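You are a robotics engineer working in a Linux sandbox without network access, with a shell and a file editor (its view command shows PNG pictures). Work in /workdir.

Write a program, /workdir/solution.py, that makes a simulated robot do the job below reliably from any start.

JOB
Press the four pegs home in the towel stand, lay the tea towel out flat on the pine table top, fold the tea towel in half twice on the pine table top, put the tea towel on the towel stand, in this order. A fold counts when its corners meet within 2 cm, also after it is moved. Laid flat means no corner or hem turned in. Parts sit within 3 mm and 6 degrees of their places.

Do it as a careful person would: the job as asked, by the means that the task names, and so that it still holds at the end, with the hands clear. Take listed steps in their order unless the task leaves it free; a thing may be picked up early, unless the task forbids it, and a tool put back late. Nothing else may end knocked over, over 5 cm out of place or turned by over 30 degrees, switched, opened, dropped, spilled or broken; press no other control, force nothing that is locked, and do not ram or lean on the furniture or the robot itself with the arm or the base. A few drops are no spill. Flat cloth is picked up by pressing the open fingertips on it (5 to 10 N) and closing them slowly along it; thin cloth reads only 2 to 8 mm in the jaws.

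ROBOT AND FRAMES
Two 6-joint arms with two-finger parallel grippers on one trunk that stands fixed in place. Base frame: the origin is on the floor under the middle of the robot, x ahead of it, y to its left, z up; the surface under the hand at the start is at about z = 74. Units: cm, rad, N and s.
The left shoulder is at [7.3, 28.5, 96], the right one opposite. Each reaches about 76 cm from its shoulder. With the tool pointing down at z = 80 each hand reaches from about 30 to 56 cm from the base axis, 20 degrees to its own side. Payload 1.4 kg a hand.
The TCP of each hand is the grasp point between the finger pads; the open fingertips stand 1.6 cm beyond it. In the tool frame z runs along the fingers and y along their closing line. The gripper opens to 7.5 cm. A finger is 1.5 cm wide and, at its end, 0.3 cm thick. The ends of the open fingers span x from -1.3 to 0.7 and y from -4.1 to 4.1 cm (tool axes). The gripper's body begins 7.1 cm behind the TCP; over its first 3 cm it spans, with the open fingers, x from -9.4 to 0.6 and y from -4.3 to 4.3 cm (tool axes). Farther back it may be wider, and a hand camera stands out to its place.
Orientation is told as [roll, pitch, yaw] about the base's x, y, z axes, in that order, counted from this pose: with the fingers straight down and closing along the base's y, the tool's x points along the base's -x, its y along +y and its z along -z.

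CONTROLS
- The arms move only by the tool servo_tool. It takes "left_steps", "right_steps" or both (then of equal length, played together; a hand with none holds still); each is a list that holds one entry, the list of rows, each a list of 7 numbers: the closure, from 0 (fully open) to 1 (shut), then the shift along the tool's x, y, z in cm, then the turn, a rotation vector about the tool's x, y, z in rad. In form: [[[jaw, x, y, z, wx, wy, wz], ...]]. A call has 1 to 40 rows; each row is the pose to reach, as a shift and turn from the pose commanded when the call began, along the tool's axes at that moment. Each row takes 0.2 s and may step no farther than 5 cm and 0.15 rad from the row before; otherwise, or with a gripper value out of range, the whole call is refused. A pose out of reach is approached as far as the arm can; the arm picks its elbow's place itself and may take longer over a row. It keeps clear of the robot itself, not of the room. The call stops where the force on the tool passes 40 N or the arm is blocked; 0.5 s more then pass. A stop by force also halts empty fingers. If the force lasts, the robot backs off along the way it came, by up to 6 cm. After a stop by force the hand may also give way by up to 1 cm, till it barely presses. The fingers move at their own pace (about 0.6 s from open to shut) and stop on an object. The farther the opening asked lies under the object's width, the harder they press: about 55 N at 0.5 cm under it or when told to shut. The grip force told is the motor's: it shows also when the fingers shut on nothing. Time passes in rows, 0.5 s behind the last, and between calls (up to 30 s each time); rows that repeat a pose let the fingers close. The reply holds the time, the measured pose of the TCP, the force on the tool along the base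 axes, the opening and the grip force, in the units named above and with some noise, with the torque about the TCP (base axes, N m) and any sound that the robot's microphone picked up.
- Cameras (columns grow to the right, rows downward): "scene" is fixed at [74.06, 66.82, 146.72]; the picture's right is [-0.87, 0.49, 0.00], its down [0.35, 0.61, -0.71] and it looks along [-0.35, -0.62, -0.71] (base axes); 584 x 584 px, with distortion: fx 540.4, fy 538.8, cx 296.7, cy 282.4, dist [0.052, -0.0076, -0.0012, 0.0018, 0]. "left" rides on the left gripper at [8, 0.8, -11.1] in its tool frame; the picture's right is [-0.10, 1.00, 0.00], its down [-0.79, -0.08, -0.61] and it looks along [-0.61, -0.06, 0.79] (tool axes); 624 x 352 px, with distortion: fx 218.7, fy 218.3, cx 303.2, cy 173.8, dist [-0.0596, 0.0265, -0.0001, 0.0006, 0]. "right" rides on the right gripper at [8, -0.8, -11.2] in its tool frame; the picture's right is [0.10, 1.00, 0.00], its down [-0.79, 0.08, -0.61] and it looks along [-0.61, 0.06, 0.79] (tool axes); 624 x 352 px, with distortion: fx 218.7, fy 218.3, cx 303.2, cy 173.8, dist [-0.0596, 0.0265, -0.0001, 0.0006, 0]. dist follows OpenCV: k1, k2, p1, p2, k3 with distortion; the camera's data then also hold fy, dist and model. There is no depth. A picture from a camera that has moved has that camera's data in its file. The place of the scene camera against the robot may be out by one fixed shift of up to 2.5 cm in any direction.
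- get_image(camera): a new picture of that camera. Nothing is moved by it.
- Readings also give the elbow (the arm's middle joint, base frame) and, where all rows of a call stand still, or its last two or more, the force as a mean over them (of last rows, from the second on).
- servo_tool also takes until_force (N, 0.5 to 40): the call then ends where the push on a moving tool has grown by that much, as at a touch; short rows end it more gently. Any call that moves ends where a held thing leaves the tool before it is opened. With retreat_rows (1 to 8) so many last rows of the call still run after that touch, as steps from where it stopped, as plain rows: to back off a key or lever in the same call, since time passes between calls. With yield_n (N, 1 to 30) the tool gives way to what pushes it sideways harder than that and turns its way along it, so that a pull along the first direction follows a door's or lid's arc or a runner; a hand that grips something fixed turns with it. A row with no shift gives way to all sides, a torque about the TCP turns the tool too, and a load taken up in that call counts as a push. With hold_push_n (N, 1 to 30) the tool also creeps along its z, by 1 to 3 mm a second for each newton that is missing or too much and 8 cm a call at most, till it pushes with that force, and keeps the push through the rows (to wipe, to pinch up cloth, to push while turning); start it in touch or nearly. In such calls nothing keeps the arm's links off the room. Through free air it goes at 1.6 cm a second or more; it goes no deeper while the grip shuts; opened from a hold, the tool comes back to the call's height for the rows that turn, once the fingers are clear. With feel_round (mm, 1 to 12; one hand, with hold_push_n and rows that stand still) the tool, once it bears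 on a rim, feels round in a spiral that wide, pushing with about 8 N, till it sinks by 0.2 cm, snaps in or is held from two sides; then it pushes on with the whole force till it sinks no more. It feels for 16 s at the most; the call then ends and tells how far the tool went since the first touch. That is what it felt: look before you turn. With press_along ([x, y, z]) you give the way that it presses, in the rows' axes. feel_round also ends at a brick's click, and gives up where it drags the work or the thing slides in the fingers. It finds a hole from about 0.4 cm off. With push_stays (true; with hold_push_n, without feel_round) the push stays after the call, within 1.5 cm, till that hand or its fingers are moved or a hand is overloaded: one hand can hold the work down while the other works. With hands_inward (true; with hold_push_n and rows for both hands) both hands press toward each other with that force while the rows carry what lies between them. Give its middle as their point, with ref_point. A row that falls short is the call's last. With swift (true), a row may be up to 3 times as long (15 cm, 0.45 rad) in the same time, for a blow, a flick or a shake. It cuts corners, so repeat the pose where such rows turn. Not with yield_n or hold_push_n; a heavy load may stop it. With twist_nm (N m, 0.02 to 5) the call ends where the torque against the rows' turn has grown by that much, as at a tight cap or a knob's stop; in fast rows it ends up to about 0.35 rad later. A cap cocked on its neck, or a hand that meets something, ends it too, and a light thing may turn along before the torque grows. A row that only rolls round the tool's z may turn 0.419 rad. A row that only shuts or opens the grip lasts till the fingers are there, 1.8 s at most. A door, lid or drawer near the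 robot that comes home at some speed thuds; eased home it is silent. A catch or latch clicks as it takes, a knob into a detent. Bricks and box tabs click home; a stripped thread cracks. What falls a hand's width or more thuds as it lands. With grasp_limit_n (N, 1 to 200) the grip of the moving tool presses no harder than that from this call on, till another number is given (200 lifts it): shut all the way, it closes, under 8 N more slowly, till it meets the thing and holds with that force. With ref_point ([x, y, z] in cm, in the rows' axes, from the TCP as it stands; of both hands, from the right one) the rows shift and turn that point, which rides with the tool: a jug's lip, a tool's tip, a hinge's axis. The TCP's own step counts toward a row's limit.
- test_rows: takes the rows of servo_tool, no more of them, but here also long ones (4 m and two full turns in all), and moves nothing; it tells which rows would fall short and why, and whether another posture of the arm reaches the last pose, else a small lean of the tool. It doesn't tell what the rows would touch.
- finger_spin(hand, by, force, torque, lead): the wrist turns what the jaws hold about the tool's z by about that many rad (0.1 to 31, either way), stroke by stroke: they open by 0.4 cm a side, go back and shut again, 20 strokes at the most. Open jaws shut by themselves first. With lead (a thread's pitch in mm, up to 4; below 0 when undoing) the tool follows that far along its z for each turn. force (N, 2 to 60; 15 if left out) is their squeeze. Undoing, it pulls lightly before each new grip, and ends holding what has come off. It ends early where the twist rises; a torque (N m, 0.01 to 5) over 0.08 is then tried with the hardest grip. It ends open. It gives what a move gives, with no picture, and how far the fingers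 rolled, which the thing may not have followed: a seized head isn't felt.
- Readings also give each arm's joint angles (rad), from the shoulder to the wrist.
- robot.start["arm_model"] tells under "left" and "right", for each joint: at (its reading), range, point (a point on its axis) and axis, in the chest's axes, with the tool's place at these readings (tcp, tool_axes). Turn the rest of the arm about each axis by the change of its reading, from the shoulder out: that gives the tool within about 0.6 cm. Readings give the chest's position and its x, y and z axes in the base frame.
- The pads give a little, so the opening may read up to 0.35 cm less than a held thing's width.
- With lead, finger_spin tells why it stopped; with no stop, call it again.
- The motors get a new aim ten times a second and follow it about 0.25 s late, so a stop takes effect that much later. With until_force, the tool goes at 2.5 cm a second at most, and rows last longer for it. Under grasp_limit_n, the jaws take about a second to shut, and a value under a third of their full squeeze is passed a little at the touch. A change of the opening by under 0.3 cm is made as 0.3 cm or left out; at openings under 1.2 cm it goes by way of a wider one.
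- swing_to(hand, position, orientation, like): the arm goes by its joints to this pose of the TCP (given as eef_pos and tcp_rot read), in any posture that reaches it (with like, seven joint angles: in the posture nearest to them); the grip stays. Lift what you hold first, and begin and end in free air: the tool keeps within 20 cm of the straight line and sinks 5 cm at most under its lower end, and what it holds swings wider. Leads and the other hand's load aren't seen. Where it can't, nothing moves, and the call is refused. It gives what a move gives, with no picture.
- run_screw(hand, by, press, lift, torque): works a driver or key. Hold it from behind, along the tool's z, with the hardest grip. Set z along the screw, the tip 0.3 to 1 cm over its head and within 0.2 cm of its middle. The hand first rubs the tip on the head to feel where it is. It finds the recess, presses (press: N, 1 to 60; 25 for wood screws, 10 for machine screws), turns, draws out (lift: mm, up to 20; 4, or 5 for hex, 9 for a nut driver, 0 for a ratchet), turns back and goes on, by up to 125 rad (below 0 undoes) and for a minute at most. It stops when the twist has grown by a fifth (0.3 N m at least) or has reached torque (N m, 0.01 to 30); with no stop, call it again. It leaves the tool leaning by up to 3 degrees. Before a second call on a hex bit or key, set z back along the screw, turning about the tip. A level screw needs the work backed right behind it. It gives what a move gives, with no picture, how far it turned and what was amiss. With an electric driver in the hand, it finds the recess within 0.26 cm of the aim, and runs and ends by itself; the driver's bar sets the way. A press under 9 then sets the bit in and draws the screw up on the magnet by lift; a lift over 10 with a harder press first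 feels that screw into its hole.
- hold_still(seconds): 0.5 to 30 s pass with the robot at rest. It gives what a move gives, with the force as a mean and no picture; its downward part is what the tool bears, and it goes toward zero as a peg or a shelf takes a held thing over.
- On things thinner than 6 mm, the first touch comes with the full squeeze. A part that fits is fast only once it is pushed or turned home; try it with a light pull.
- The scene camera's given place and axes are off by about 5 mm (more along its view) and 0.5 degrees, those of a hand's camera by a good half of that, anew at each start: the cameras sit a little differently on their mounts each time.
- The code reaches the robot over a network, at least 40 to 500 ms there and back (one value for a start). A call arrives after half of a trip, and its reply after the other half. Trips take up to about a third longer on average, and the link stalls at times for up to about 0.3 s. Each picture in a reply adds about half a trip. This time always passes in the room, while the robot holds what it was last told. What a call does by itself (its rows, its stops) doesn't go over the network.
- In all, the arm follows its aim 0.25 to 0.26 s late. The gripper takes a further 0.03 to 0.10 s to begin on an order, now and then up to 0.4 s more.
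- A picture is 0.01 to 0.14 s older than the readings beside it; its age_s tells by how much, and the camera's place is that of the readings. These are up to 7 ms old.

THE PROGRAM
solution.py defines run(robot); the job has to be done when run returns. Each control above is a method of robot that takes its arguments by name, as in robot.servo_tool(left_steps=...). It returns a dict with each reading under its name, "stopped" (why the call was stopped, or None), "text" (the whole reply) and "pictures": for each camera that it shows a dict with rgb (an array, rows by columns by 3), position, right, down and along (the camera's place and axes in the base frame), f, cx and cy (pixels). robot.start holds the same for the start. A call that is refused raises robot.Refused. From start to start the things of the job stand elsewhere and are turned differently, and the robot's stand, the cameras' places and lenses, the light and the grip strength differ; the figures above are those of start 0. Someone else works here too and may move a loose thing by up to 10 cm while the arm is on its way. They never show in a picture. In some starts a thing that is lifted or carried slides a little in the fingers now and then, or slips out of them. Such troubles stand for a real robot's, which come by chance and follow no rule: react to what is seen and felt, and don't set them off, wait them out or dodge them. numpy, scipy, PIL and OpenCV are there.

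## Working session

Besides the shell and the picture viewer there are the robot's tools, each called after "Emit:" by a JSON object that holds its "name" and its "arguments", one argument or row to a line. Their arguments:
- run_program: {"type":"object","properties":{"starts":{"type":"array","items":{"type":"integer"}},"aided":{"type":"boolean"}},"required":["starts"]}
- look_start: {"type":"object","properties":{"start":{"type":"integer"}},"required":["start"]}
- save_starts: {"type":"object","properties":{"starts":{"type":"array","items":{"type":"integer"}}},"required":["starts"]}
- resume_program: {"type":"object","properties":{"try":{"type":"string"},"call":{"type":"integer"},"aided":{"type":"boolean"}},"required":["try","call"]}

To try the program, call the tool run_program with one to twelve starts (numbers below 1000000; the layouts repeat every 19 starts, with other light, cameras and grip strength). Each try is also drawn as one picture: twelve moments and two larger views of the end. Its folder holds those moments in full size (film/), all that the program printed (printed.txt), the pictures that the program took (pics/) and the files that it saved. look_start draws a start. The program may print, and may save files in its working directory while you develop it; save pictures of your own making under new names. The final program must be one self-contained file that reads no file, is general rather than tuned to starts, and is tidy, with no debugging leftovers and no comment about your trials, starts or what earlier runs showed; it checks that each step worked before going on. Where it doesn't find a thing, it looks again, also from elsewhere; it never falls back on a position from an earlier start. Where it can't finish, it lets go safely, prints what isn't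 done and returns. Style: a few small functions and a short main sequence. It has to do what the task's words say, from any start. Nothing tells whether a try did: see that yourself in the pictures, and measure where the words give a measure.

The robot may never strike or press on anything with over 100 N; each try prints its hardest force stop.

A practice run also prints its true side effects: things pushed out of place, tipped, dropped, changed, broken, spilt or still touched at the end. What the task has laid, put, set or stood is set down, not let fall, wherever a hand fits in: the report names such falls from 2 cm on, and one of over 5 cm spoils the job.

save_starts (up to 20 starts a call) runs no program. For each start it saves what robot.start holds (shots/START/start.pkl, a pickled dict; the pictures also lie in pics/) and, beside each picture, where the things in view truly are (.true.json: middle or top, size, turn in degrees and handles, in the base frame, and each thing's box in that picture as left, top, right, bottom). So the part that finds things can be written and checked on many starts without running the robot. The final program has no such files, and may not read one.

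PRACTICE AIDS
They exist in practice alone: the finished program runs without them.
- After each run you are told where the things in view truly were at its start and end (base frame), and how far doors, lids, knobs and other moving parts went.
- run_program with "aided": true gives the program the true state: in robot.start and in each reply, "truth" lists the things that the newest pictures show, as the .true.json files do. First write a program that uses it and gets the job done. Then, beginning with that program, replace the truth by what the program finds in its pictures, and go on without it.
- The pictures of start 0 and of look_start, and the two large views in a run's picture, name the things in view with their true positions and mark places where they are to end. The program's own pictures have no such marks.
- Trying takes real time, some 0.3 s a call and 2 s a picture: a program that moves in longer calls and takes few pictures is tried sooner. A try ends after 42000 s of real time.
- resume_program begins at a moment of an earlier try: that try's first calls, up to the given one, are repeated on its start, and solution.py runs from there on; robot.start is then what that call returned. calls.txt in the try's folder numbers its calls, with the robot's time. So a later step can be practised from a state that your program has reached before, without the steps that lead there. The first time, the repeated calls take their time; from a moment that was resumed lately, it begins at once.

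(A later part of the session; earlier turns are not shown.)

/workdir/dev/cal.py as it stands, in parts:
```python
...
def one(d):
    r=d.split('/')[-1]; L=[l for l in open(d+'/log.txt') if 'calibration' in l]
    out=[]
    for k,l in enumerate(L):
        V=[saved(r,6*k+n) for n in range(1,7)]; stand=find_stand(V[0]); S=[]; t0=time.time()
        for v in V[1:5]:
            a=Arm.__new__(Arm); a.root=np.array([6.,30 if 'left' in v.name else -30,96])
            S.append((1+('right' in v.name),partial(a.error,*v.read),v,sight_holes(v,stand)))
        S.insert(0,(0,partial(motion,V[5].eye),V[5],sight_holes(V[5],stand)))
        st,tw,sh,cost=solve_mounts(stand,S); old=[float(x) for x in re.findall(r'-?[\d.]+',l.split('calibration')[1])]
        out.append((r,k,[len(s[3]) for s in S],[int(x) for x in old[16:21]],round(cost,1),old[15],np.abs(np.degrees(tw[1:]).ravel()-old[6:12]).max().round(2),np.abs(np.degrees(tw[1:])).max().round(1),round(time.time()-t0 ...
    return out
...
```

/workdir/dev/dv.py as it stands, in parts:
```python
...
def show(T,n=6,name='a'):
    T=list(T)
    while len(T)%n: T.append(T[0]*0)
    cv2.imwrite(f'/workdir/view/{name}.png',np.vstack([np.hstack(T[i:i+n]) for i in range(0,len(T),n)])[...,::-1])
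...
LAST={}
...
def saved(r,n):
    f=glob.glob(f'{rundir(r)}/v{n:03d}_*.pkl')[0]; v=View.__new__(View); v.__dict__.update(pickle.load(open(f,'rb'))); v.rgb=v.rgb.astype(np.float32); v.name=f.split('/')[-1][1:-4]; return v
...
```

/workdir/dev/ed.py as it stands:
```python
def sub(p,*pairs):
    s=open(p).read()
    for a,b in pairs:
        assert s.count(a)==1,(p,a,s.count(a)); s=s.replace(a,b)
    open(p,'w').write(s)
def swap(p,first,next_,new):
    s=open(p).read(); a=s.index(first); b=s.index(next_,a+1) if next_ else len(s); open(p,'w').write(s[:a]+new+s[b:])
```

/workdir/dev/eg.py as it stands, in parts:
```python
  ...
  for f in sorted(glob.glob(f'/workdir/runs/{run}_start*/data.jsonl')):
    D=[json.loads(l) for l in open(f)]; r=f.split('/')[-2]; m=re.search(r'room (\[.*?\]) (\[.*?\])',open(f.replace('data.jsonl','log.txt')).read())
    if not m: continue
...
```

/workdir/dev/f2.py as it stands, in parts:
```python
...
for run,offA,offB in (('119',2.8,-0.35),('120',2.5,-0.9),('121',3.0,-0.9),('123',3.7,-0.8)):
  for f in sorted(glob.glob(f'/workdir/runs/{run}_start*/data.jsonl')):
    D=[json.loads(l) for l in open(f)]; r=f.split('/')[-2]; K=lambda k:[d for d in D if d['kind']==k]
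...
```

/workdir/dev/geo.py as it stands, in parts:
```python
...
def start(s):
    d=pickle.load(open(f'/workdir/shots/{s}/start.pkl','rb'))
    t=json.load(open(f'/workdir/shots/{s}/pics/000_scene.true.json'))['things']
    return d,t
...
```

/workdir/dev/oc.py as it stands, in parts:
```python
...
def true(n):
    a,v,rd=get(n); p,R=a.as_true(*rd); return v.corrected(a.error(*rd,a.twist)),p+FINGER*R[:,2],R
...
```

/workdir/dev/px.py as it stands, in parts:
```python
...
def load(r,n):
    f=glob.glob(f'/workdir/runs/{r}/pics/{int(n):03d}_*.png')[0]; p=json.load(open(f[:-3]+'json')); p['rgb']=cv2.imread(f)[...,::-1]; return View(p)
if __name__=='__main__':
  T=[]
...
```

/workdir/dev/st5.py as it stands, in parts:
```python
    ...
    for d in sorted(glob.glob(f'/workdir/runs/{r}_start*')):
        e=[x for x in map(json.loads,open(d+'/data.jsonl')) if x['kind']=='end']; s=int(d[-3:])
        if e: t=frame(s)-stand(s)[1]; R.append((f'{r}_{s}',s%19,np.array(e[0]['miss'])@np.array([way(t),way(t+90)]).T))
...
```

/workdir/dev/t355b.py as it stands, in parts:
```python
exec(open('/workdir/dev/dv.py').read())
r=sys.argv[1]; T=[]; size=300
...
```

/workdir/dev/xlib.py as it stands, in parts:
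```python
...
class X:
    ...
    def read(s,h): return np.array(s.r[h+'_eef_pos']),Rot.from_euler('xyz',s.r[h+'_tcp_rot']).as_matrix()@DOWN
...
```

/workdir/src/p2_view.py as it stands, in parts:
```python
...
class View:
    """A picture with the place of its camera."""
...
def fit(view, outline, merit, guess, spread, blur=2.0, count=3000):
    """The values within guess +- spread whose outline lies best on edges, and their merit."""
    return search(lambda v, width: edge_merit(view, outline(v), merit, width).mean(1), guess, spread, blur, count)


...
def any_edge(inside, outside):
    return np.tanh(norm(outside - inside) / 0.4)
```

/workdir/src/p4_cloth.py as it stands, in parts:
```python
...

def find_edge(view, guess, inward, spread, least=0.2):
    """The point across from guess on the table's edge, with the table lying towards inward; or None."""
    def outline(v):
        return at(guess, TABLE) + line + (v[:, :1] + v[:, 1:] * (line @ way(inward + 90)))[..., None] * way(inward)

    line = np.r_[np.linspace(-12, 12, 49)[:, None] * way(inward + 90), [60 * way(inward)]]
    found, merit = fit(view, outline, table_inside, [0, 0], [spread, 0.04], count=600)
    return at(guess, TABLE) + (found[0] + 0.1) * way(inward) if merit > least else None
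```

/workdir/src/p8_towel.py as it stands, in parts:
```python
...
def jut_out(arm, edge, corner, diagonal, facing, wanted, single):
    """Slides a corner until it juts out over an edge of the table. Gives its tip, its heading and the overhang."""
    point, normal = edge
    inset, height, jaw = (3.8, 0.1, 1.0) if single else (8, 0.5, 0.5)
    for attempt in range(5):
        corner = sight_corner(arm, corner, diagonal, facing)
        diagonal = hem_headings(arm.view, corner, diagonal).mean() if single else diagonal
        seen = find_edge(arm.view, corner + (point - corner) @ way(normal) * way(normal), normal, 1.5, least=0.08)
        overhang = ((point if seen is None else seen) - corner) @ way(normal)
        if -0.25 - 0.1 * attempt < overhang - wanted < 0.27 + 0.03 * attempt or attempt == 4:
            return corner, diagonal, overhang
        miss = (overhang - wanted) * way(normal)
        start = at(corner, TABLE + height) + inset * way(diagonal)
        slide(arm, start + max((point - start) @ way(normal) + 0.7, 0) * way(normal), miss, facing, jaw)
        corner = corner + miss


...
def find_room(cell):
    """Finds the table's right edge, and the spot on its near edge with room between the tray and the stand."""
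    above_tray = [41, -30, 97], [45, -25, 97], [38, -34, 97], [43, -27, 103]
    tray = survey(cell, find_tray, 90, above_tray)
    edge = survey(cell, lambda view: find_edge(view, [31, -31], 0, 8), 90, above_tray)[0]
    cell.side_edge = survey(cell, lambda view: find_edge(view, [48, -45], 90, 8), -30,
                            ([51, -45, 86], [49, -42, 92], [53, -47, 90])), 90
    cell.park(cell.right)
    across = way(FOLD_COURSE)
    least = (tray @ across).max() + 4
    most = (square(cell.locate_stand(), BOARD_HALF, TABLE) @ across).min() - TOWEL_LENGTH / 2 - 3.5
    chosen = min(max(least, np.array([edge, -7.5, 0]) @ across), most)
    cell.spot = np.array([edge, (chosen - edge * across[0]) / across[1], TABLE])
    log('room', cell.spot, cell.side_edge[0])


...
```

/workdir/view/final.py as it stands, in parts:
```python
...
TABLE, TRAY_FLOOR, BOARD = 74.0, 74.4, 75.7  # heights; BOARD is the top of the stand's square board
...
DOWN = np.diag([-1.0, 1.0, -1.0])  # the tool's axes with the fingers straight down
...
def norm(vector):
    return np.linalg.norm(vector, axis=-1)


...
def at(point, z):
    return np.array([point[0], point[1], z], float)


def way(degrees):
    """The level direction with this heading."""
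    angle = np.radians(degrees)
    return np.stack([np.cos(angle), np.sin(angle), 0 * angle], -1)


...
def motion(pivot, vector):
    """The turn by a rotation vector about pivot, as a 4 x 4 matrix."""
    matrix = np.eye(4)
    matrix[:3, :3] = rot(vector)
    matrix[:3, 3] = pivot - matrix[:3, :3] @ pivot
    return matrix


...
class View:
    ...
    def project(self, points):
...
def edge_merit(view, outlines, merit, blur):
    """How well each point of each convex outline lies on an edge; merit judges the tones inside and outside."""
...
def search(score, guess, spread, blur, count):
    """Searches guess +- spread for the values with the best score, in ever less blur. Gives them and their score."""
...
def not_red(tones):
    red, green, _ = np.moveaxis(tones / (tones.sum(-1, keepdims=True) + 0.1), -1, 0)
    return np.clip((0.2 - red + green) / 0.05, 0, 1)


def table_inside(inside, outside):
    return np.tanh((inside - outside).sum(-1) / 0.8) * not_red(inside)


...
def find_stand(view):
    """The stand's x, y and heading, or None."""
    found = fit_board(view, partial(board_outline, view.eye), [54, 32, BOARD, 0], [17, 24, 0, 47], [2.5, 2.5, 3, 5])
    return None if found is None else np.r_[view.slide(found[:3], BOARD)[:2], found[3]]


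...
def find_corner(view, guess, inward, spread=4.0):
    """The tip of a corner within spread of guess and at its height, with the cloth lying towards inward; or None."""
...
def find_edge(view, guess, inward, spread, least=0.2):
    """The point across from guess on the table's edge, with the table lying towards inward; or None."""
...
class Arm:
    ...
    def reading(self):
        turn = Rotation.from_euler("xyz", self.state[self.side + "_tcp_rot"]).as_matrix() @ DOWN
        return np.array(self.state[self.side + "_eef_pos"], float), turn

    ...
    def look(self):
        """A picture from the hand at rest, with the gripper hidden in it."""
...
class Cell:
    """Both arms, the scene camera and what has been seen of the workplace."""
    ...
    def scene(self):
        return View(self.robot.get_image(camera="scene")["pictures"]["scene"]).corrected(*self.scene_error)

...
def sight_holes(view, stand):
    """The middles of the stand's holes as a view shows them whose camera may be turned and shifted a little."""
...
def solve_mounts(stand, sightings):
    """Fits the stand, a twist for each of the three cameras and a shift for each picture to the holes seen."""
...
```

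```bash
cd /workdir; cat > dev/eg6.py <<'E'
exec(open('/workdir/dev/dv.py').read())
import re
C=[]
for run in (120,121,123,124,125,126,130,133,137,157):
  for f in sorted(glob.glob(f'/workdir/runs/{run}_start*/data.jsonl')):
    D=[json.loads(l) for l in open(f)]; r=f.split('/')[-2]; m=re.search(r'room (\[.*?\]) (\[.*?\])',open(f.replace('data.jsonl','log.txt')).read())
    if not m: continue
    P=[np.array([float(x) for x in re.findall(r'-?[\d.]+',m[k])]) for k in (1,2)]
    for d,e in zip(D,D[1:]):
        if d['kind']=='corner' and d['found'] and e['kind'] in('slide','face') and len(e.get('asked',[0]))==1:
            c=at(d['found'],74)
            k=0 if c[0]<36 else 1
            if k==1 and c[1]>-38: continue
            C.append((r,d['n'],c,P[k],90*k,np.array(d['true']),d['inward']))
pickle.dump(C,open('/workdir/dev/edge_cases.pkl','wb')); print(len(C)); print(C[:3])
E
python3 dev/eg6.py; nproc; python3 -c "
import json
t=json.load(open('/workdir/shots/355/pics/000_scene.true.json'))
for x in t['things']: print({k:v for k,v in x.items() if k in('name','centre','top','size','turn','turn_deg')})"; sed -n 1,60p dev/debug.py
```

```text
1773
[('120_start156', 70, array([ 48.52, -44.96,  74.  ]), array([ 48.  , -45.01,  74.  ]), 90, array([[-0.11, -0.09,  0.1 ]]), 38), ('120_start156', 73, array([ 48.68, -47.27,  74.  ]), array([ 48.  , -45.01,  74.  ]), 90, array([[-0.02, -0.17, -0.5 ]]), 50), ('120_start156', 80, array([30.19, -3.17, 74.  ]), array([29.63, -8.94, 74.  ]), 0, array([[-0.1 ,  0.51,  0.8 ]]), -35)]
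2
{'name': 'towel stand', 'centre': [51.1, 26.8, 74.8], 'size': [28.0, 28.0, 1.7]}
{'name': 'pine peg', 'centre': [37.1, -19.8, 77.4], 'size': [1.8, 1.8, 6.0]}
{'name': 'pine peg', 'centre': [36.9, -25.0, 77.4], 'size': [1.8, 1.8, 6.0]}
{'name': 'pine peg', 'centre': [36.7, -30.2, 77.4], 'size': [1.8, 1.8, 6.0]}
{'name': 'pine peg', 'centre': [36.5, -35.4, 77.4], 'size': [1.8, 1.8, 6.0]}
{'name': 'tea towel', 'centre': [58.4, -30.1, 75.2]}
{'name': 'pine table top', 'top': [69.5, 40.0, 74.0], 'size': [168.0, 79.0]}
{'name': 'towel stand', 'top': [51.1, 26.8, 75.7], 'size': [27.0, 27.0]}
{'name': 'peg tray', 'centre': [36.8, -27.6, 74.6], 'size': [22.0, 9.0, 1.2]}


# ---- dev wrapper
import pickle, time, traceback
np.set_printoptions(precision=2, suppress=True, linewidth=200)
DBG = dict(n=0, clock=0, truth=None, fits=[], views=[], calls=0)
LOG = open('log.txt', 'w')
def truth(name):
    return [t for t in DBG['truth'] or [] if t['name'] == name and 'centre' in t]
def log(*a):
    print(f"{DBG['clock']:6.1f} c{DBG['calls']} p{DBG['n']}", *[round(float(x), 2) if isinstance(x, (float, np.floating)) else (x.round(2).tolist() if isinstance(x, np.ndarray) else x) for x in a], file=LOG, flush=True)
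def note(view, outline, merit, x):
    DBG['fits'].append((DBG['n'], view.project(outline), float(merit), np.array(x)))
_fit = fit
def fit(view, outline, *a, **k):
    r = _fit(view, outline, *a, **k); note(view, outline(r[0][None])[0], r[1], r[0]); return r
class Spy:
    def __init__(s, robot): s.r = robot; s.start = robot.start; s.Refused = robot.Refused; DBG['truth'] = robot.start.get('truth')
    def __getattr__(s, name):
        def f(**kw):
            r = getattr(s.r, name)(**kw); DBG['clock'] = r.get('clock', DBG['clock']); DBG['calls'] += 1
            if name == 'get_image': DBG['truth'] = r.get('truth')
            w = [r.get(h + '_gripper_width') for h in ('left', 'right')]; o = DBG.get('w', w); DBG['w'] = [b if a is None else a for a, b in zip(w, o)]
            if any(a is not None and b is not None and 0.05 < b < 0.9 and a < 0.9 and abs(a - b) > 0.025 for a, b in zip(w, o)): log('  width', o, w, r.get('left_finger_force'), r.get('right_finger_force'))
            if r.get('heard') or r.get('stopped'): log('  !!', name, r.get('heard'), r.get('stopped'))
            for k in r:
                if 'out of reach' in k: log('  !!', k, r[k])
            return r
        return f
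def _spy_view(f):
    def g(self, *a, **k):
        v = f(self, *a, **k); DBG['n'] += 1
        d = dict(v.__dict__); d['rgb'] = v.rgb.astype(np.uint8); d['truth'] = DBG['truth']; d['clock'] = DBG['clock']
        if isinstance(self, Arm): d['pose'] = self.pose(); d['width'] = self.width(); d['q'] = self.state[self.side + '_joint angles']; d['read'] = self.reading()
        pickle.dump(d, open(f"v{DBG['n']:03d}_{getattr(self, 'side', 'scene')}.pkl", 'wb'))
        return v
    return g
Arm.look = _spy_view(Arm.look); Cell.scene = _spy_view(Cell.scene)
_run = run
def run(robot):
    t = time.time()
    try:
        (experiment if 'experiment' in globals() else _run)(Spy(robot))
    except Exception:
        log(traceback.format_exc()); print(traceback.format_exc().splitlines()[-1][:150])
    pickle.dump(DBG['fits'], open('fits.pk', 'wb')); print('real s', int(time.time() - t))
def pegs_near(arm):
    P = truth('pine peg')
    if not P: return ''
    p, R = arm.pose(); t = min(P, key=lambda t: norm(t['centre'] - p)); c = np.array(t['centre']); S = truth('towel stand'); d = ''
    if S:
        H = square([*S[0]['centre'][:2], S[0]['yaw']], HOLE_HALF, BOARD); d = H[norm(H - c).argmin()] - c; d = d[:2].round(2).tolist() if norm(d[:2]) < 3 else ''
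    return f"[true {t['centre']} tilt {t['tilt']} inhand {(R.T @ (c - p)).round(1).tolist()} tohole {d}]"
```

```bash
cd /workdir; cat > dev/eg7.py <<'E'
exec(open('/workdir/dev/dv.py').read())
from multiprocessing import Pool
C=pickle.load(open('/workdir/dev/edge_cases.pkl','rb'))
def one(c):
    r,n,k,p,normal,true,inw=c; v=saved(r,n)
    e=find_edge(v,k+(p-k)@way(normal)*way(normal),normal,1.5,least=-9)
    t=true[np.argmin(norm(true[:,:2]))]; err=-(t[0]*way(inw)+t[1]*way(inw+90))@way(normal)
    return (e-p)@way(normal),LAST['m'],err,p@way(normal),'left' in v.name,normal,LAST['x'][1]
cv2.setNumThreads(1)
t=time.time()
with Pool(2) as P: X=np.array(P.map(one,C,20))
np.save('/workdir/dev/edge_old.npy',X); print(time.time()-t)
for nm,s in (('L',X[:,4]==1),('R0',(X[:,4]==0)&(X[:,5]==0)),('R90',X[:,5]==90)):
    print(nm,s.sum(),np.histogram(X[s,0],np.arange(-1.6,1.9,0.2))[0],'merit',np.percentile(X[s,1],[0,1,5,25,50]),'spot',np.percentile(X[s,3],[0,5,50,95,100]))
E
OMP_NUM_THREADS=1 python3 dev/eg7.py
```

```text
173.9286835193634
L 914 [  0  21   8  19  49 115 169 180 110 136  83  16   8   0   0   0   0] merit [0.06 0.08 0.14 0.25 0.33] spot [28.86 29.14 29.51 29.97 30.13]
R0 253 [ 0  4  1  0  0  2  9 32 51 67 50 26  6  1  1  3  0] merit [0.04 0.05 0.11 0.17 0.26] spot [28.86 29.11 29.54 30.08 30.13]
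R90 606 [  0   0   0   0   2   5  16 366 212   2   0   0   0   0   0   3   0] merit [0.07 0.14 0.17 0.27 0.34] spot [-45.85 -45.47 -45.11 -44.87 -44.44]
```

```bash
cd /workdir; cat > dev/eg8.py <<'E'
exec(open('/workdir/dev/dv.py').read())
C=pickle.load(open('/workdir/dev/edge_cases.pkl','rb')); X=np.load('/workdir/dev/edge_old.npy')
def strip(i,marks):
    r,n,k,p,normal,true,inw=C[i]; v=saved(r,n); c=k+(p-k)@way(normal)*way(normal)
    a=np.linspace(3.5,-3.5,84); b=np.linspace(12,-12,288); g=c+a[:,None,None]*way(normal)+b[None,:,None]*way(normal+90)
    px=v.project(g).astype(np.float32); im=cv2.remap(v.rgb,px[...,0],px[...,1],cv2.INTER_LINEAR).astype(np.uint8)
    for m,col,x in zip(marks,((0,0,255),(0,200,0)),(40,70)):
        y=int(round((3.5-m)/7*83)); cv2.line(im,(x,y),(x+14,y),col,1); cv2.line(im,(x+150,y),(x+164,y),col,1)
    cv2.putText(im,f'{i} {r[-3:]} {n} m{X[i,1]:.2f}',(3,11),0,0.4,(0,90,255),1,cv2.LINE_AA); return np.pad(im,((0,2),(0,2),(0,0)))
if __name__=='__main__' and len(sys.argv)<2:
    I=np.nonzero(abs(X[:,0]-0.1)>1.25)[0]; print(len(I))
    show([strip(i,[X[i,0]]) for i in I[:40]],4)
E
python3 dev/eg8.py
```

```text
34
```

View /workdir/view/a.png

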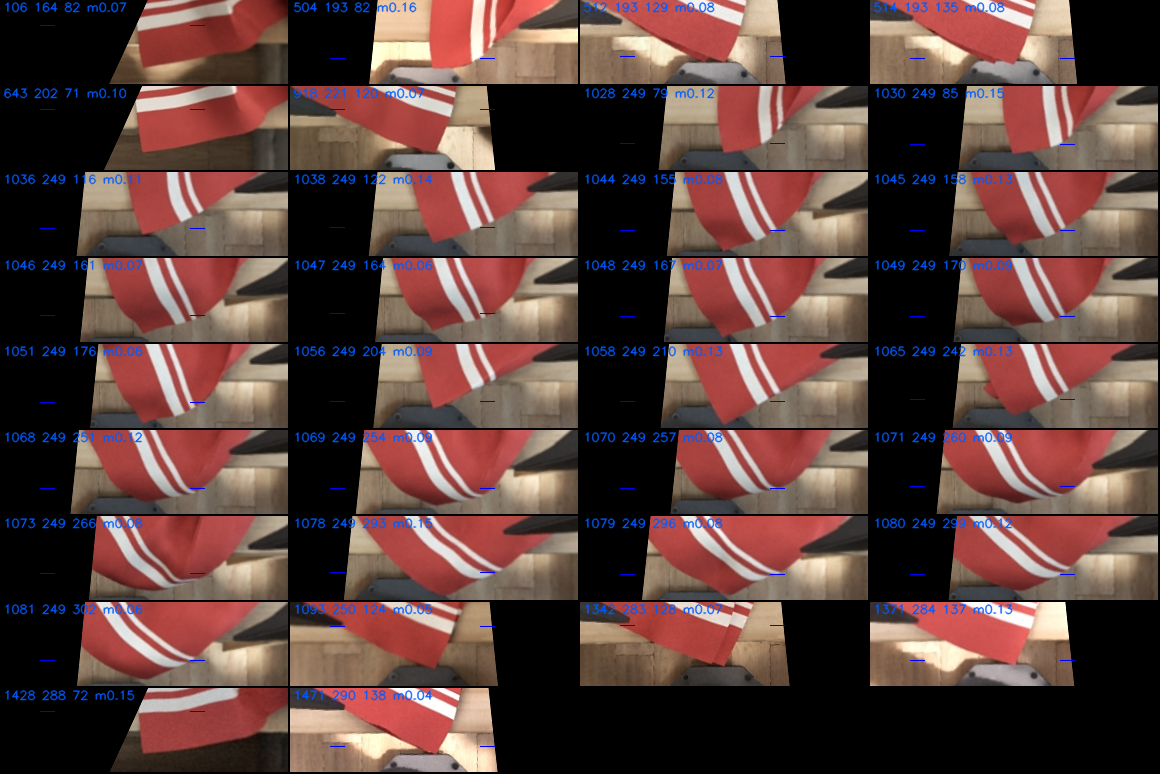

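```bash
cd /workdir; cat > dev/eg9.py <<'E'
exec(open('/workdir/dev/dv.py').read())
from multiprocessing import Pool
C=pickle.load(open('/workdir/dev/edge_cases.pkl','rb'))
OFF=np.arange(-2,2.01,0.05); SL=np.linspace(-0.04,0.04,9)
def one(c):
    r,n,k,p,inward,true,inw=c; view=saved(r,n); guess=k+(p-k)@way(inward)*way(inward)
    line = np.r_[np.linspace(-12, 12, 49)[:, None] * way(inward + 90), [60 * way(inward)]]
    v=np.array([(o,s) for o in OFF for s in SL])
    out=at(guess, TABLE) + line + (v[:, :1] + v[:, 1:] * (line @ way(inward + 90)))[..., None] * way(inward)
    K=[]
    edge_merit(view,out,lambda i,o:K.append((i,o)) or i[...,0],0.9)
    return np.array(K[0],np.float16)
cv2.setNumThreads(1)
with Pool(2) as P: X=np.array(P.map(one,C,20))
np.save('/tmp/edge_tones.npy',X); print(X.shape)
E
OMP_NUM_THREADS=1 python3 dev/eg9.py
cat > dev/eg10.py <<'E'
exec(open('/workdir/dev/dv.py').read())
C=pickle.load(open('/workdir/dev/edge_cases.pkl','rb')); X=np.load('/workdir/dev/edge_old.npy'); T=np.load('/tmp/edge_tones.npy',mmap_mode='r')
OFF=np.arange(-2,2.01,0.05)
def prof(m):
    return np.array([np.nan_to_num(m(*np.float32(t))).mean(1).reshape(81,9).max(1) for t in T])
def chroma(t): return t/(t.sum(-1,keepdims=True)+0.1)
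M=dict(old=table_inside,
 both=lambda i,o: table_inside(i,o)*not_red(o),
 anye=lambda i,o: np.tanh(norm(i-o)/0.4)*not_red(o)*not_red(i),
 any2=lambda i,o: np.tanh(norm(i-o)/0.2)*not_red(o)*not_red(i),
 sat=lambda i,o: np.tanh((i-o).sum(-1)/0.35)*not_red(o)*not_red(i),
 grn=lambda i,o: np.tanh((i-o)@[-1,2,0]/0.2)*not_red(o)*not_red(i),
)
P={k:prof(m) for k,m in M.items()}; pickle.dump(P,open('/tmp/prof.pkl','wb'))
E
python3 dev/eg10.py
cat > dev/eg11.py <<'E'
exec(open('/workdir/dev/dv.py').read())
C=pickle.load(open('/workdir/dev/edge_cases.pkl','rb')); X=np.load('/workdir/dev/edge_old.npy'); P=pickle.load(open('/tmp/prof.pkl','rb'))
OFF=np.arange(-2,2.01,0.05)
z=np.array([c[5][np.argmin(norm(c[5][:,:2]))] for c in C]); ok=(abs(z[:,2])<1.2)&(norm(z[:,:2])<1.5)&np.array([len(c[5])==1 for c in C])
exp=np.where(X[:,5]==0,29.5,-45)+X[:,2]-X[:,3]
print(ok.sum(),'expected offsets',np.percentile(exp[ok],[0,1,5,50,95,99,100]), 'none', exp[ok].std())
for k,p in P.items():
  for sp,pr in ((1.5,0),(1.0,0),(1.2,0.3),(1.2,0.5)):
    q=np.where(abs(OFF+0.1)<sp+.01,p*(1-pr*(OFF+0.1)**2),-1); f=OFF[q.argmax(1)]+0.1; m=q.max(1); f=np.where(m>0.08,f,0)
    d=(f-exp)[ok]; print(k,sp,pr,'bias %.2f sd %.2f'%(d.mean(),d.std()),'>0.7:',(abs(d-np.median(d))>0.7).sum(),'low',(m<0.08).sum(),'|f|>.95',(abs(f)>0.95).sum(), 'diff old', (abs(f-X[:,0])>0.4).sum())
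E
python3 dev/eg11.py
```

```text
(1773, 2, 729, 50, 3)
1107 expected offsets [-1.09 -0.93 -0.7   0.01  0.28  0.47  0.89] none 0.2929090161056133
old 1.5 0 bias -0.01 sd 0.17 >0.7: 4 low 2 |f|>.95 24 diff old 31
old 1.0 0 bias -0.01 sd 0.15 >0.7: 1 low 8 |f|>.95 10 diff old 45
old 1.2 0.3 bias 0.00 sd 0.13 >0.7: 0 low 12 |f|>.95 2 diff old 46
old 1.2 0.5 bias 0.00 sd 0.13 >0.7: 0 low 19 |f|>.95 0 diff old 51
both 1.5 0 bias -0.01 sd 0.17 >0.7: 5 low 6 |f|>.95 21 diff old 38
both 1.0 0 bias -0.01 sd 0.15 >0.7: 2 low 11 |f|>.95 7 diff old 51
both 1.2 0.3 bias 0.00 sd 0.14 >0.7: 1 low 19 |f|>.95 1 diff old 51
both 1.2 0.5 bias 0.00 sd 0.13 >0.7: 0 low 22 |f|>.95 0 diff old 52
anye 1.5 0 bias -0.01 sd 0.13 >0.7: 0 low 0 |f|>.95 13 diff old 48
anye 1.0 0 bias -0.01 sd 0.13 >0.7: 0 low 0 |f|>.95 7 diff old 51
anye 1.2 0.3 bias -0.01 sd 0.12 >0.7: 0 low 0 |f|>.95 1 diff old 54
anye 1.2 0.5 bias -0.00 sd 0.12 >0.7: 0 low 0 |f|>.95 0 diff old 63
any2 1.5 0 bias -0.04 sd 0.18 >0.7: 5 low 0 |f|>.95 27 diff old 72
any2 1.0 0 bias -0.04 sd 0.15 >0.7: 2 low 0 |f|>.95 12 diff old 74
any2 1.2 0.3 bias -0.02 sd 0.14 >0.7: 0 low 0 |f|>.95 2 diff old 74
any2 1.2 0.5 bias -0.01 sd 0.15 >0.7: 1 low 0 |f|>.95 0 diff old 76
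sat 1.5 0 bias -0.03 sd 0.19 >0.7: 6 low 0 |f|>.95 32 diff old 40
sat 1.0 0 bias -0.03 sd 0.18 >0.7: 5 low 2 |f|>.95 16 diff old 54
sat 1.2 0.3 bias -0.01 sd 0.15 >0.7: 0 low 4 |f|>.95 4 diff old 57
sat 1.2 0.5 bias -0.00 sd 0.15 >0.7: 0 low 7 |f|>.95 1 diff old 57
grn 1.5 0 bias -0.02 sd 0.18 >0.7: 5 low 5 |f|>.95 29 diff old 32
grn 1.0 0 bias -0.02 sd 0.16 >0.7: 2 low 9 |f|>.95 10 diff old 48
grn 1.2 0.3 bias -0.00 sd 0.14 >0.7: 0 low 12 |f|>.95 2 diff old 50
grn 1.2 0.5 bias 0.00 sd 0.14 >0.7: 0 low 18 |f|>.95 0 diff old 55
```

```bash
cd /workdir; cat > dev/eg12.py <<'E'
exec(open('/workdir/dev/eg8.py').read().replace("if __name__","if 0 and __name__"))
P=pickle.load(open('/tmp/prof.pkl','rb')); OFF=np.arange(-2,2.01,0.05); p=P['anye']
def F(sp,pr): return OFF[np.where(abs(OFF+0.1)<sp+.01,p*(1-pr*(OFF+0.1)**2),-1).argmax(1)]+0.1
a,b=F(1.2,0),F(1.2,.3)
I=np.nonzero((abs(a-b)>0.15)|(abs(a)>0.9))[0]; print(len(I)); J=[i for i in np.nonzero(abs(b-X[:,0])>0.4)[0] if i not in I and C[i][0][-3:]!='249']; print(len(J))
show([strip(i,[a[i],b[i]]) for i in list(I[:28])+J[:20]],4)
E
python3 dev/eg12.py
```

```text
59
20
```

View /workdir/view/a.png

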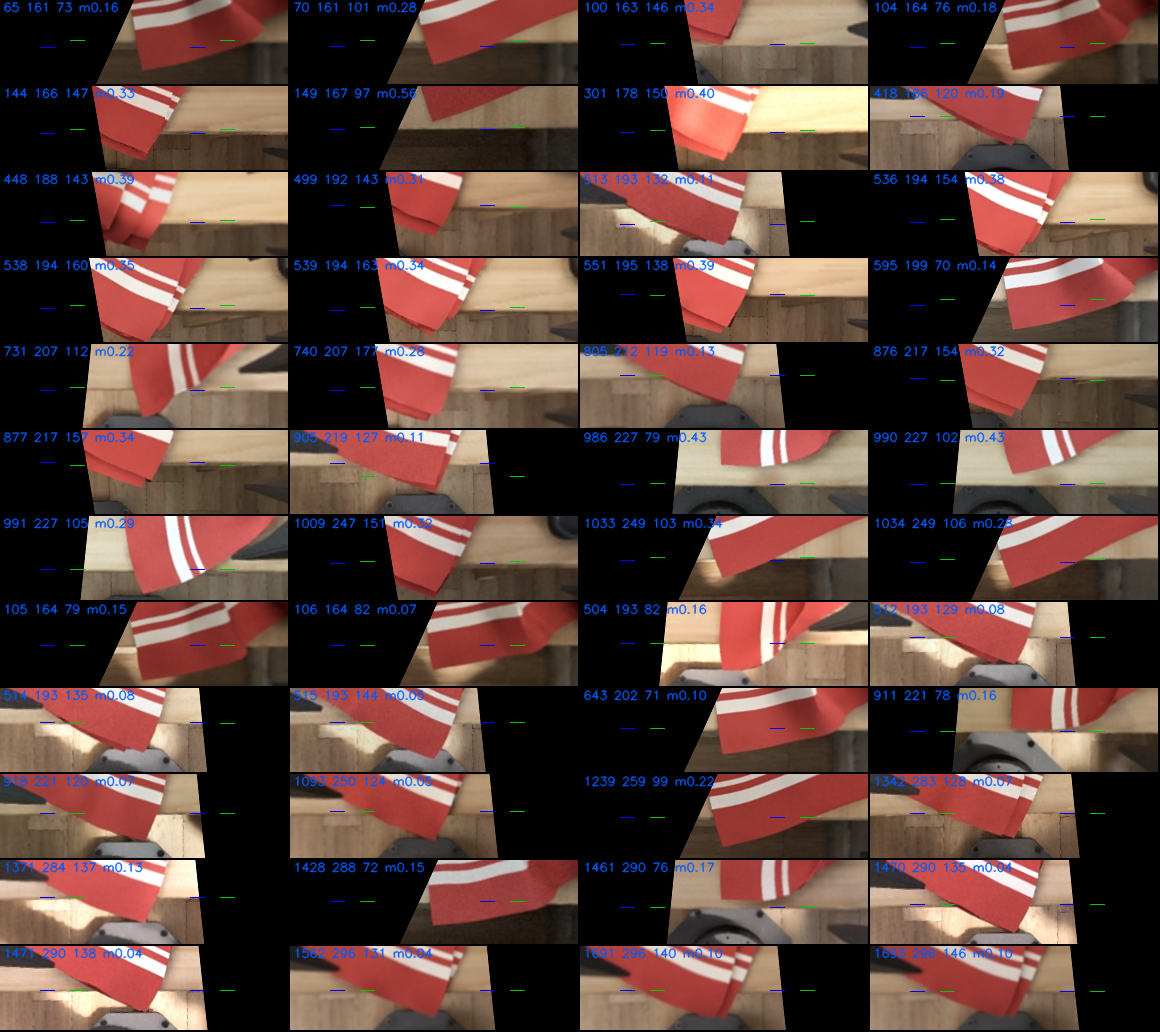

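```bash
cd /workdir; cat > /tmp/e.py <<'E'
exec(open('dev/ed.py').read())
sub('src/p2_view.py',('''    return np.tanh(norm(outside - inside) / 0.4)
''','''    return np.tanh(norm(outside - inside) / 0.4)


def bare_edge(inside, outside):
    return any_edge(inside, outside) * not_red(inside) * not_red(outside)
'''))
sub('src/p4_cloth.py',('def find_edge(view, guess, inward, spread, least=0.2):','def find_edge(view, guess, inward, spread, kind=table_inside, least=0.2):'),
 ('fit(view, outline, table_inside, [0, 0]','fit(view, outline, kind, [0, 0]'))
sub('src/p8_towel.py',('''        seen = find_edge(arm.view, corner + (point - corner) @ way(normal) * way(normal), normal, 1.5, least=0.08)
''','''        seen = find_edge(arm.view, corner + (point - corner) @ way(normal) * way(normal), normal, 1.2, bare_edge, 0.08)
'''))
E
python3 /tmp/e.py
cat > /tmp/t.py <<'E'
exec(open('/workdir/dev/dv.py').read())
for n in (340,351,361,373,382,402,414,423,433,443,528,539):
    f=glob.glob(f'/workdir/runs/170_start355/pics/{int(n):03d}_*.png')[0]; p=json.load(open(f[:-3]+'json')); p['rgb']=cv2.imread(f)[...,::-1].copy(); v=View(p)
    print(n,[[round(float(find_edge(v,[x,-3],0,s,k,-1)[0]),2) for x in (27.7,28.3,28.9)] for s,k in ((1.5,table_inside),(1.2,bare_edge))])
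E
python3 /tmp/t.py; ls runs/170_start357/pics | grep png | tail -42 | tr '\n' ' '; grep -E "^(357|353)" dev/ends.txt
```

```text
340 [[26.54, 27.0, 29.38], [28.42, 28.42, 28.42]]
351 [[28.47, 28.47, 28.47], [28.39, 28.4, 28.39]]
361 [[28.4, 28.4, 28.4], [28.4, 28.4, 28.4]]
373 [[28.42, 28.42, 28.42], [28.42, 28.42, 28.42]]
382 [[28.26, 28.27, 28.25], [28.46, 28.46, 28.46]]
402 [[28.36, 28.36, 28.37], [28.39, 28.39, 28.39]]
414 [[28.38, 28.37, 28.37], [26.6, 28.06, 28.06]]
423 [[28.07, 28.08, 28.06], [28.24, 28.24, 28.23]]
433 [[28.34, 28.34, 28.34], [26.6, 28.04, 28.04]]
443 [[29.09, 29.1, 29.1], [28.19, 28.18, 28.19]]
528 [[27.0, 27.02, 27.53], [28.46, 28.46, 28.46]]
539 [[28.45, 28.45, 28.45], [28.39, 28.39, 28.4]]
265_scene.png 266_scene.png 269_right.png 272_right.png 285_right.png 293_right.png 322_left.png 330_left.png 338_left.png 358_scene.png 359_scene.png 362_right.png 365_right.png 378_right.png 385_right.png 392_right.png 400_right.png 422_left.png 430_left.png 447_left.png 449_right.png 452_left.png 455_right.png 480_scene.png 483_right.png 492_right.png 504_right.png 509_left.png 517_right.png 519_left.png 524_right.png 526_left.png 529_right.png 544_left.png 553_scene.png 554_scene.png 557_left.png 565_left.png 577_left.png 579_scene.png 588_left.png 596_scene.png 353 [[39.6, 33.6, 76.1], [40.0, 34.3, 75.8], [39.7, 35.5, 76.0], [39.8, 33.7, 76.0]]
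357 [[40.2, 36.8, 76.1], [40.6, 36.7, 75.8], [40.7, 36.6, 76.0], [40.3, 39.1, 76.1]]
```

```bash
cd /workdir; cat > dev/replay.py <<'E'
# offline: corrected views of a final run (needs shots/START)
exec(open('/workdir/dev/dv.py').read())
class Replay:
    def __init__(s,r):
        s.r=r; s.start=pickle.load(open(f'/workdir/shots/{r.split("start")[1]}/start.pkl','rb'))
        s.files=[f for f in sorted(glob.glob(f'/workdir/runs/{r}/pics/*.png')) if '/000_' not in f]
        s.cell=cell=Cell(s); stand=find_stand(s.view(s.files[0])); S=[]
        for f in s.files[1:5]:
            v=s.view(f); a=s.arm; S.append((1+(a is cell.right),partial(a.error,*a.reading()),v,sight_holes(v,stand)))
        v=s.view(s.files[5]); S.insert(0,(0,partial(motion,v.eye),v,sight_holes(v,stand)))
        stand,tw,shift,cost=solve_mounts(stand,S); cell.stand,cell.scene_error=stand,(motion(v.eye,tw[0]),shift); cell.left.twist,cell.right.twist=tw[1:]; s.cost=cost
    def view(s,f):
        if isinstance(f,int): f=glob.glob(f'/workdir/runs/{s.r}/pics/{f:03d}_*.png')[0]
        p=json.load(open(f[:-3]+'json')); p['rgb']=cv2.imread(f)[...,::-1].copy(); s.p=p; side=f.split('_')[-1][:-4]
        if side=='scene': return s.cell.scene()
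        a=s.arm=getattr(s.cell,side); a.state=s.start; P,R=a.reading(); v0,v=View(s.start['pictures'][side]),View(p)
        D=v.axes.T@v0.axes; R1=D@R; P1=v.eye+D@(P-v0.eye)
        s.st=dict(s.start); s.st[side+'_eef_pos']=P1; s.st[side+'_tcp_rot']=Rotation.from_matrix(R1@DOWN).as_euler('xyz'); s.st[side+'_gripper_width']=s.__dict__.get('w',0.)
        return a.look()
    def hold_still(s,**k): return s.st
    def get_image(s,camera): return dict(pictures={camera:s.p})
E
cat > /tmp/t.py <<'E'
exec(open('/workdir/dev/replay.py').read())
R=Replay('170_start355'); print(R.cost,R.cell.stand,np.degrees(R.cell.left.twist)); R.w=3.75
x=find_edge(R.view(281),[31,-31],0,8)[0]; print('spot',x)
for n in (340,351,361,373,382,402,414,423,433,443,528,539):
    v=R.view(n); k=find_corner(v,np.array([28,-3,74.]),-35,5)
    print(n,v.eye,k,[(round(float(find_edge(v,[x,k[1]],0,s,m,-1)[0]),2),round(float(LAST['m']),2)) for s,m in ((1.5,table_inside),(1.2,bare_edge))])
E
python3 /tmp/t.py
```

```text
6.6447302823837475 [ 51.25  26.8  -20.52] [-2.01  0.97  2.95]
spot 29.361430699274226
340 [31.91 -0.92 96.04] [30.02 -0.87 74.  ] [(29.83, 0.12), (29.64, 0.47)]
351 [29.36 -0.39 96.15] [27.97 -1.31 74.  ] [(28.35, 0.1), (28.26, 0.2)]
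361 [27.82 -0.48 95.9 ] [27.02 -2.16 74.  ] [(29.73, 0.16), (29.36, 0.19)]
373 [29.12 -1.45 95.84] [27.2  -2.01 74.  ] [(28.21, 0.12), (28.26, 0.12)]
382 [27.73 -1.41 96.09] [26.45 -3.   74.  ] [(29.8, 0.14), (29.24, 0.2)]
402 [27.87 -2.35 96.1 ] [26.63 -3.47 74.  ] [(29.81, 0.14), (29.63, 0.17)]
414 [29.07 -2.25 95.85] [27.04 -3.03 74.  ] [(28.14, 0.14), (29.56, 0.21)]
423 [27.54 -2.45 96.14] [26.34 -3.59 74.  ] [(29.65, 0.14), (29.36, 0.17)]
433 [29.09 -2.39 95.89] [26.8  -3.43 74.  ] [(28.15, 0.14), (29.57, 0.23)]
443 [27.32 -2.71 96.02] [26.1  -3.91 74.  ] [(29.66, 0.14), (29.47, 0.17)]
528 [32.01 -0.89 96.  ] [29.16 -2.56 74.  ] [(29.21, 0.12), (29.67, 0.49)]
539 [28.85 -1.72 95.88] [27.29 -2.43 74.  ] [(29.78, 0.11), (29.55, 0.22)]
```

```bash
cd /workdir; cat > dev/eg13.py <<'E'
exec(open('/workdir/dev/replay.py').read())
R=Replay('170_start355'); R.w=3.75; x=29.36
OFF=np.arange(-2,2.01,0.05); SL=np.linspace(-0.04,0.04,9); Q=[]
for n in (340,351,361,373,382,402,414,423,433,443,528,539):
    view=R.view(n); k=find_corner(view,np.array([28,-3,74.]),-35,5); inward=0; guess=[x,k[1]]
    line = np.r_[np.linspace(-12, 12, 49)[:, None] * way(inward + 90), [60 * way(inward)]]
    v=np.array([(o,s) for o in OFF for s in SL])
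    out=at(guess, TABLE) + line + (v[:, :1] + v[:, 1:] * (line @ way(inward + 90)))[..., None] * way(inward)
    Q.append(edge_merit(view,out,bare_edge,0.9).mean(1).reshape(81,9))
    print(n,(Q[-1].max(1)[::3]*100).astype(int))
Q=np.array(Q); T=np.load('/tmp/edge_tones.npy',mmap_mode='r')
A=np.array([np.nan_to_num(bare_edge(*np.float32(t))).mean(1).reshape(81,9) for t in T]); pickle.dump((Q,A),open('/tmp/QA.pkl','wb'))
E
python3 dev/eg13.py
cat > dev/eg14.py <<'E'
exec(open('/workdir/dev/eg11.py').read().split('for k,p in P')[0])
Q,A=pickle.load(open('/tmp/QA.pkl','rb'))
def inner(A,sl,gap,w,sp):
    p=A[:,:,sl].max(2); far=np.maximum.accumulate(p[:,::-1],1)[:,::-1]; q=p[:,:-gap]-w*far[:,gap:]; q=np.where(abs(OFF[:-gap])<sp+.01,q,-1); return OFF[q.argmax(1)]+0.1,q.max(1)
def win(A,sl,wd):
    q=A[:,:,sl].max(2)*np.exp(-((OFF+0.1)/wd)**4); return OFF[q.argmax(1)]+0.1,q.max(1)
def rep(nm,fn):
    f,m=fn(A); d=(f-exp)[ok]; print(nm,'bias %.2f sd %.3f'%(d.mean(),d.std()),'>0.5:',(abs(d)>0.5).sum(),'minm %.2f'%m.min(),'|f|>.95',(abs(f)>0.95).sum(),(f>1).sum(),'355:',fn(Q)[0], '%.2f'%fn(Q)[1].min())
for sl in ([4],[2,4,6],list(range(9))):
    for gap,w in ((10,1),(14,1),(14,0.7)): rep(f'inner {len(sl)} {gap} {w}',lambda A:inner(A,sl,gap,w,1.3))
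    rep(f'win {len(sl)}',lambda A:win(A,sl,1.2))
E
python3 dev/eg14.py
```

```text
340 [13 14 14 11 11 12 15 16 17 15 13 14 28 38 44 45 28 19 16 12  7  8  7  5  4  4  4]
351 [23 26 21 17 21 21 20 12  8  7  6  7 11 18 22 15 12  8  5  5  3  2  2  2  2  2  1]
361 [ 8  9 10  8  8  6  4  5  3  3  3  8 18 19 19 17 16 10  2  4  4  4  3  3  3  3  2]
373 [18 18 12 19 19 17  9  7  6  5  4  4  8 16 18 14 10  6  3  3  2  3  2  2  2  3  2]
382 [10  7  7  5  4  5  4  4  3  4  5 13 20 18 17 16 16 10  4  5  4  3  3  2  2  2  1]
402 [ 8  7  8  7  6  5  5  4  3  4  6  6 13 17 16 15 15 12  4  5  4  5  4  3  4  4  4]
414 [19 17 14 19 19 15  7  4  4  4  4  6  8 14 20 15 12  9 10 10  5  4  4  3  3  3  2]
423 [ 8  6  5  5  5  4  3  4  5  5  3 11 17 17 16 15 14  7  4  4  3  3  3  3  3  4  3]
433 [21 17 18 18 19 16  7  5  5  5  5  9 10 16 21 15 14  9 10  8  5  3  2  2  2  2  3]
443 [ 7  5  4  4  4  4  5  6  4  3  3 10 16 17 16 15 15 10  4  4  3  3  2  2  2  2  2]
528 [16 13 13 12 10 12 15 14 13 17 15 16 27 36 45 48 32 27 19 11  6  7  8 10 10  8  7]
539 [17 17 21 20 15  7  6  7  7  8  8  7 11 17 21 16 13  9  5  6  7  5  3  2  3  4  5]
1107 expected offsets [-1.09 -0.93 -0.7   0.01  0.28  0.47  0.89] none 0.2929090161056133
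inner 1 10 1 bias 0.00 sd 0.119 >0.5: 0 minm 0.01 |f|>.95 6 1 355: [0.3  0.15 0.1  0.15 0.1  0.2  0.2  0.1  0.25 0.35 0.3  0.2 ] 0.11
inner 1 14 1 bias 0.00 sd 0.119 >0.5: 0 minm 0.01 |f|>.95 7 1 355: [0.3  0.15 0.05 0.15 0.   0.1  0.2  0.   0.25 0.05 0.3  0.2 ] 0.12
inner 1 14 0.7 bias -0.00 sd 0.119 >0.5: 0 minm 0.04 |f|>.95 9 1 355: [0.3  0.15 0.05 0.15 0.   0.1  0.2  0.   0.25 0.05 0.3  0.2 ] 0.14
win 1 bias -0.01 sd 0.122 >0.5: 0 minm 0.08 |f|>.95 0 0 355: [0.3  0.15 0.05 0.15 0.   0.1  0.2  0.   0.25 0.05 0.3  0.2 ] 0.17
inner 3 10 1 bias 0.03 sd 0.124 >0.5: 0 minm 0.01 |f|>.95 7 0 355: [0.3  0.15 0.2  0.2  0.15 0.25 0.25 0.15 0.25 0.2  0.3  0.2 ] 0.11
inner 3 14 1 bias 0.00 sd 0.120 >0.5: 0 minm 0.01 |f|>.95 7 0 355: [ 0.3   0.15  0.15  0.15 -0.05  0.05  0.25  0.    0.25  0.1   0.3   0.2 ] 0.12
inner 3 14 0.7 bias -0.00 sd 0.121 >0.5: 0 minm 0.04 |f|>.95 7 0 355: [ 0.3   0.15  0.15  0.15 -0.05  0.05  0.25  0.    0.25  0.1   0.3   0.2 ] 0.14
win 3 bias -0.01 sd 0.125 >0.5: 0 minm 0.08 |f|>.95 0 0 355: [ 0.3   0.15  0.15  0.15 -0.1   0.05  0.25 -0.05  0.25  0.1   0.3   0.2 ] 0.17
inner 9 10 1 bias 0.13 sd 0.164 >0.5: 11 minm 0.00 |f|>.95 11 5 355: [0.3  0.2  0.25 0.2  0.3  0.3  0.25 0.2  0.25 0.25 0.35 0.2 ] 0.09
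inner 9 14 1 bias 0.03 sd 0.123 >0.5: 0 minm 0.00 |f|>.95 7 1 355: [0.3  0.15 0.15 0.2  0.05 0.1  0.25 0.05 0.3  0.1  0.3  0.2 ] 0.11
inner 9 14 0.7 bias 0.03 sd 0.121 >0.5: 0 minm 0.04 |f|>.95 6 0 355: [0.3  0.15 0.15 0.2  0.05 0.1  0.25 0.05 0.25 0.1  0.3  0.2 ] 0.14
win 9 bias -0.01 sd 0.126 >0.5: 1 minm 0.09 |f|>.95 0 0 355: [ 0.3   0.15  0.15  0.2  -0.1   0.1   0.25 -0.05  0.15  0.1   0.3   0.2 ] 0.17
```

```bash
cd /workdir; cat > /tmp/e.py <<'E'
exec(open('dev/ed.py').read())
s=open('src/p4_cloth.py').read(); s=s[:s.index('def find_edge')]+'''def edge_line(inward):
    """Points along an edge of the table, and one far inside it."""
    return np.r_[np.linspace(-12, 12, 49)[:, None] * way(inward + 90), [60 * way(inward)]]


def find_edge(view, guess, inward):
    """The point across from guess on the table's edge, with the table lying towards inward; or None."""
    def outline(v):
        return at(guess, TABLE) + line + (v[:, :1] + v[:, 1:] * (line @ way(inward + 90)))[..., None] * way(inward)

    line = edge_line(inward)
    found, merit = fit(view, outline, table_inside, [0, 0], [8, 0.04], count=600)
    return at(guess, TABLE) + (found[0] + 0.1) * way(inward) if merit > 0.2 else None


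def measure_overhang(view, corner, point, inward):
    """How far a corner juts out over the table's edge, the line near point that has no other one farther in."""
    overhangs = (point - corner) @ way(inward) + np.linspace(1.9, -1.2, 63)
    lines = at(corner, TABLE) + edge_line(inward) + (overhangs[:, None, None] - 0.1) * way(inward)
    merits = edge_merit(view, lines, bare_edge, 0.9).mean(1)
    return overhangs[14 + np.argmax(merits[14:] - 0.7 * np.maximum.accumulate(merits)[:-14])]
'''; open('src/p4_cloth.py','w').write(s)
sub('src/p8_towel.py',('''        seen = find_edge(arm.view, corner + (point - corner) @ way(normal) * way(normal), normal, 1.2, bare_edge, 0.08)
        overhang = ((point if seen is None else seen) - corner) @ way(normal)
''','''        overhang = measure_overhang(arm.view, corner, point, normal)
'''),('[31, -31], 0, 8)','[31, -31], 0)'),('[48, -45], 90, 8)','[48, -45], 90)'))
E
python3 /tmp/e.py; cat > dev/eg15.py <<'E'
exec(open('/workdir/dev/eg8.py').read().replace("if __name__","if 0 and __name__"))
f=np.array([measure_overhang(saved(r,n),k,p,normal)-(p-k)@way(normal) for r,n,k,p,normal,*_ in C])
I=np.nonzero(abs(f)>0.88)[0]; J=[i for i in np.nonzero(abs(f-X[:,0])>0.3)[0] if i not in I and C[i][0][-3:]!='249']; print(len(I),len(J),np.median(f-X[:,0]))
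show([strip(i,[f[i],X[i,0]]) for i in list(I[:20])+J[:32]],4)
E
python3 dev/eg15.py
```

```text
21 38 -0.004951644562856794
```

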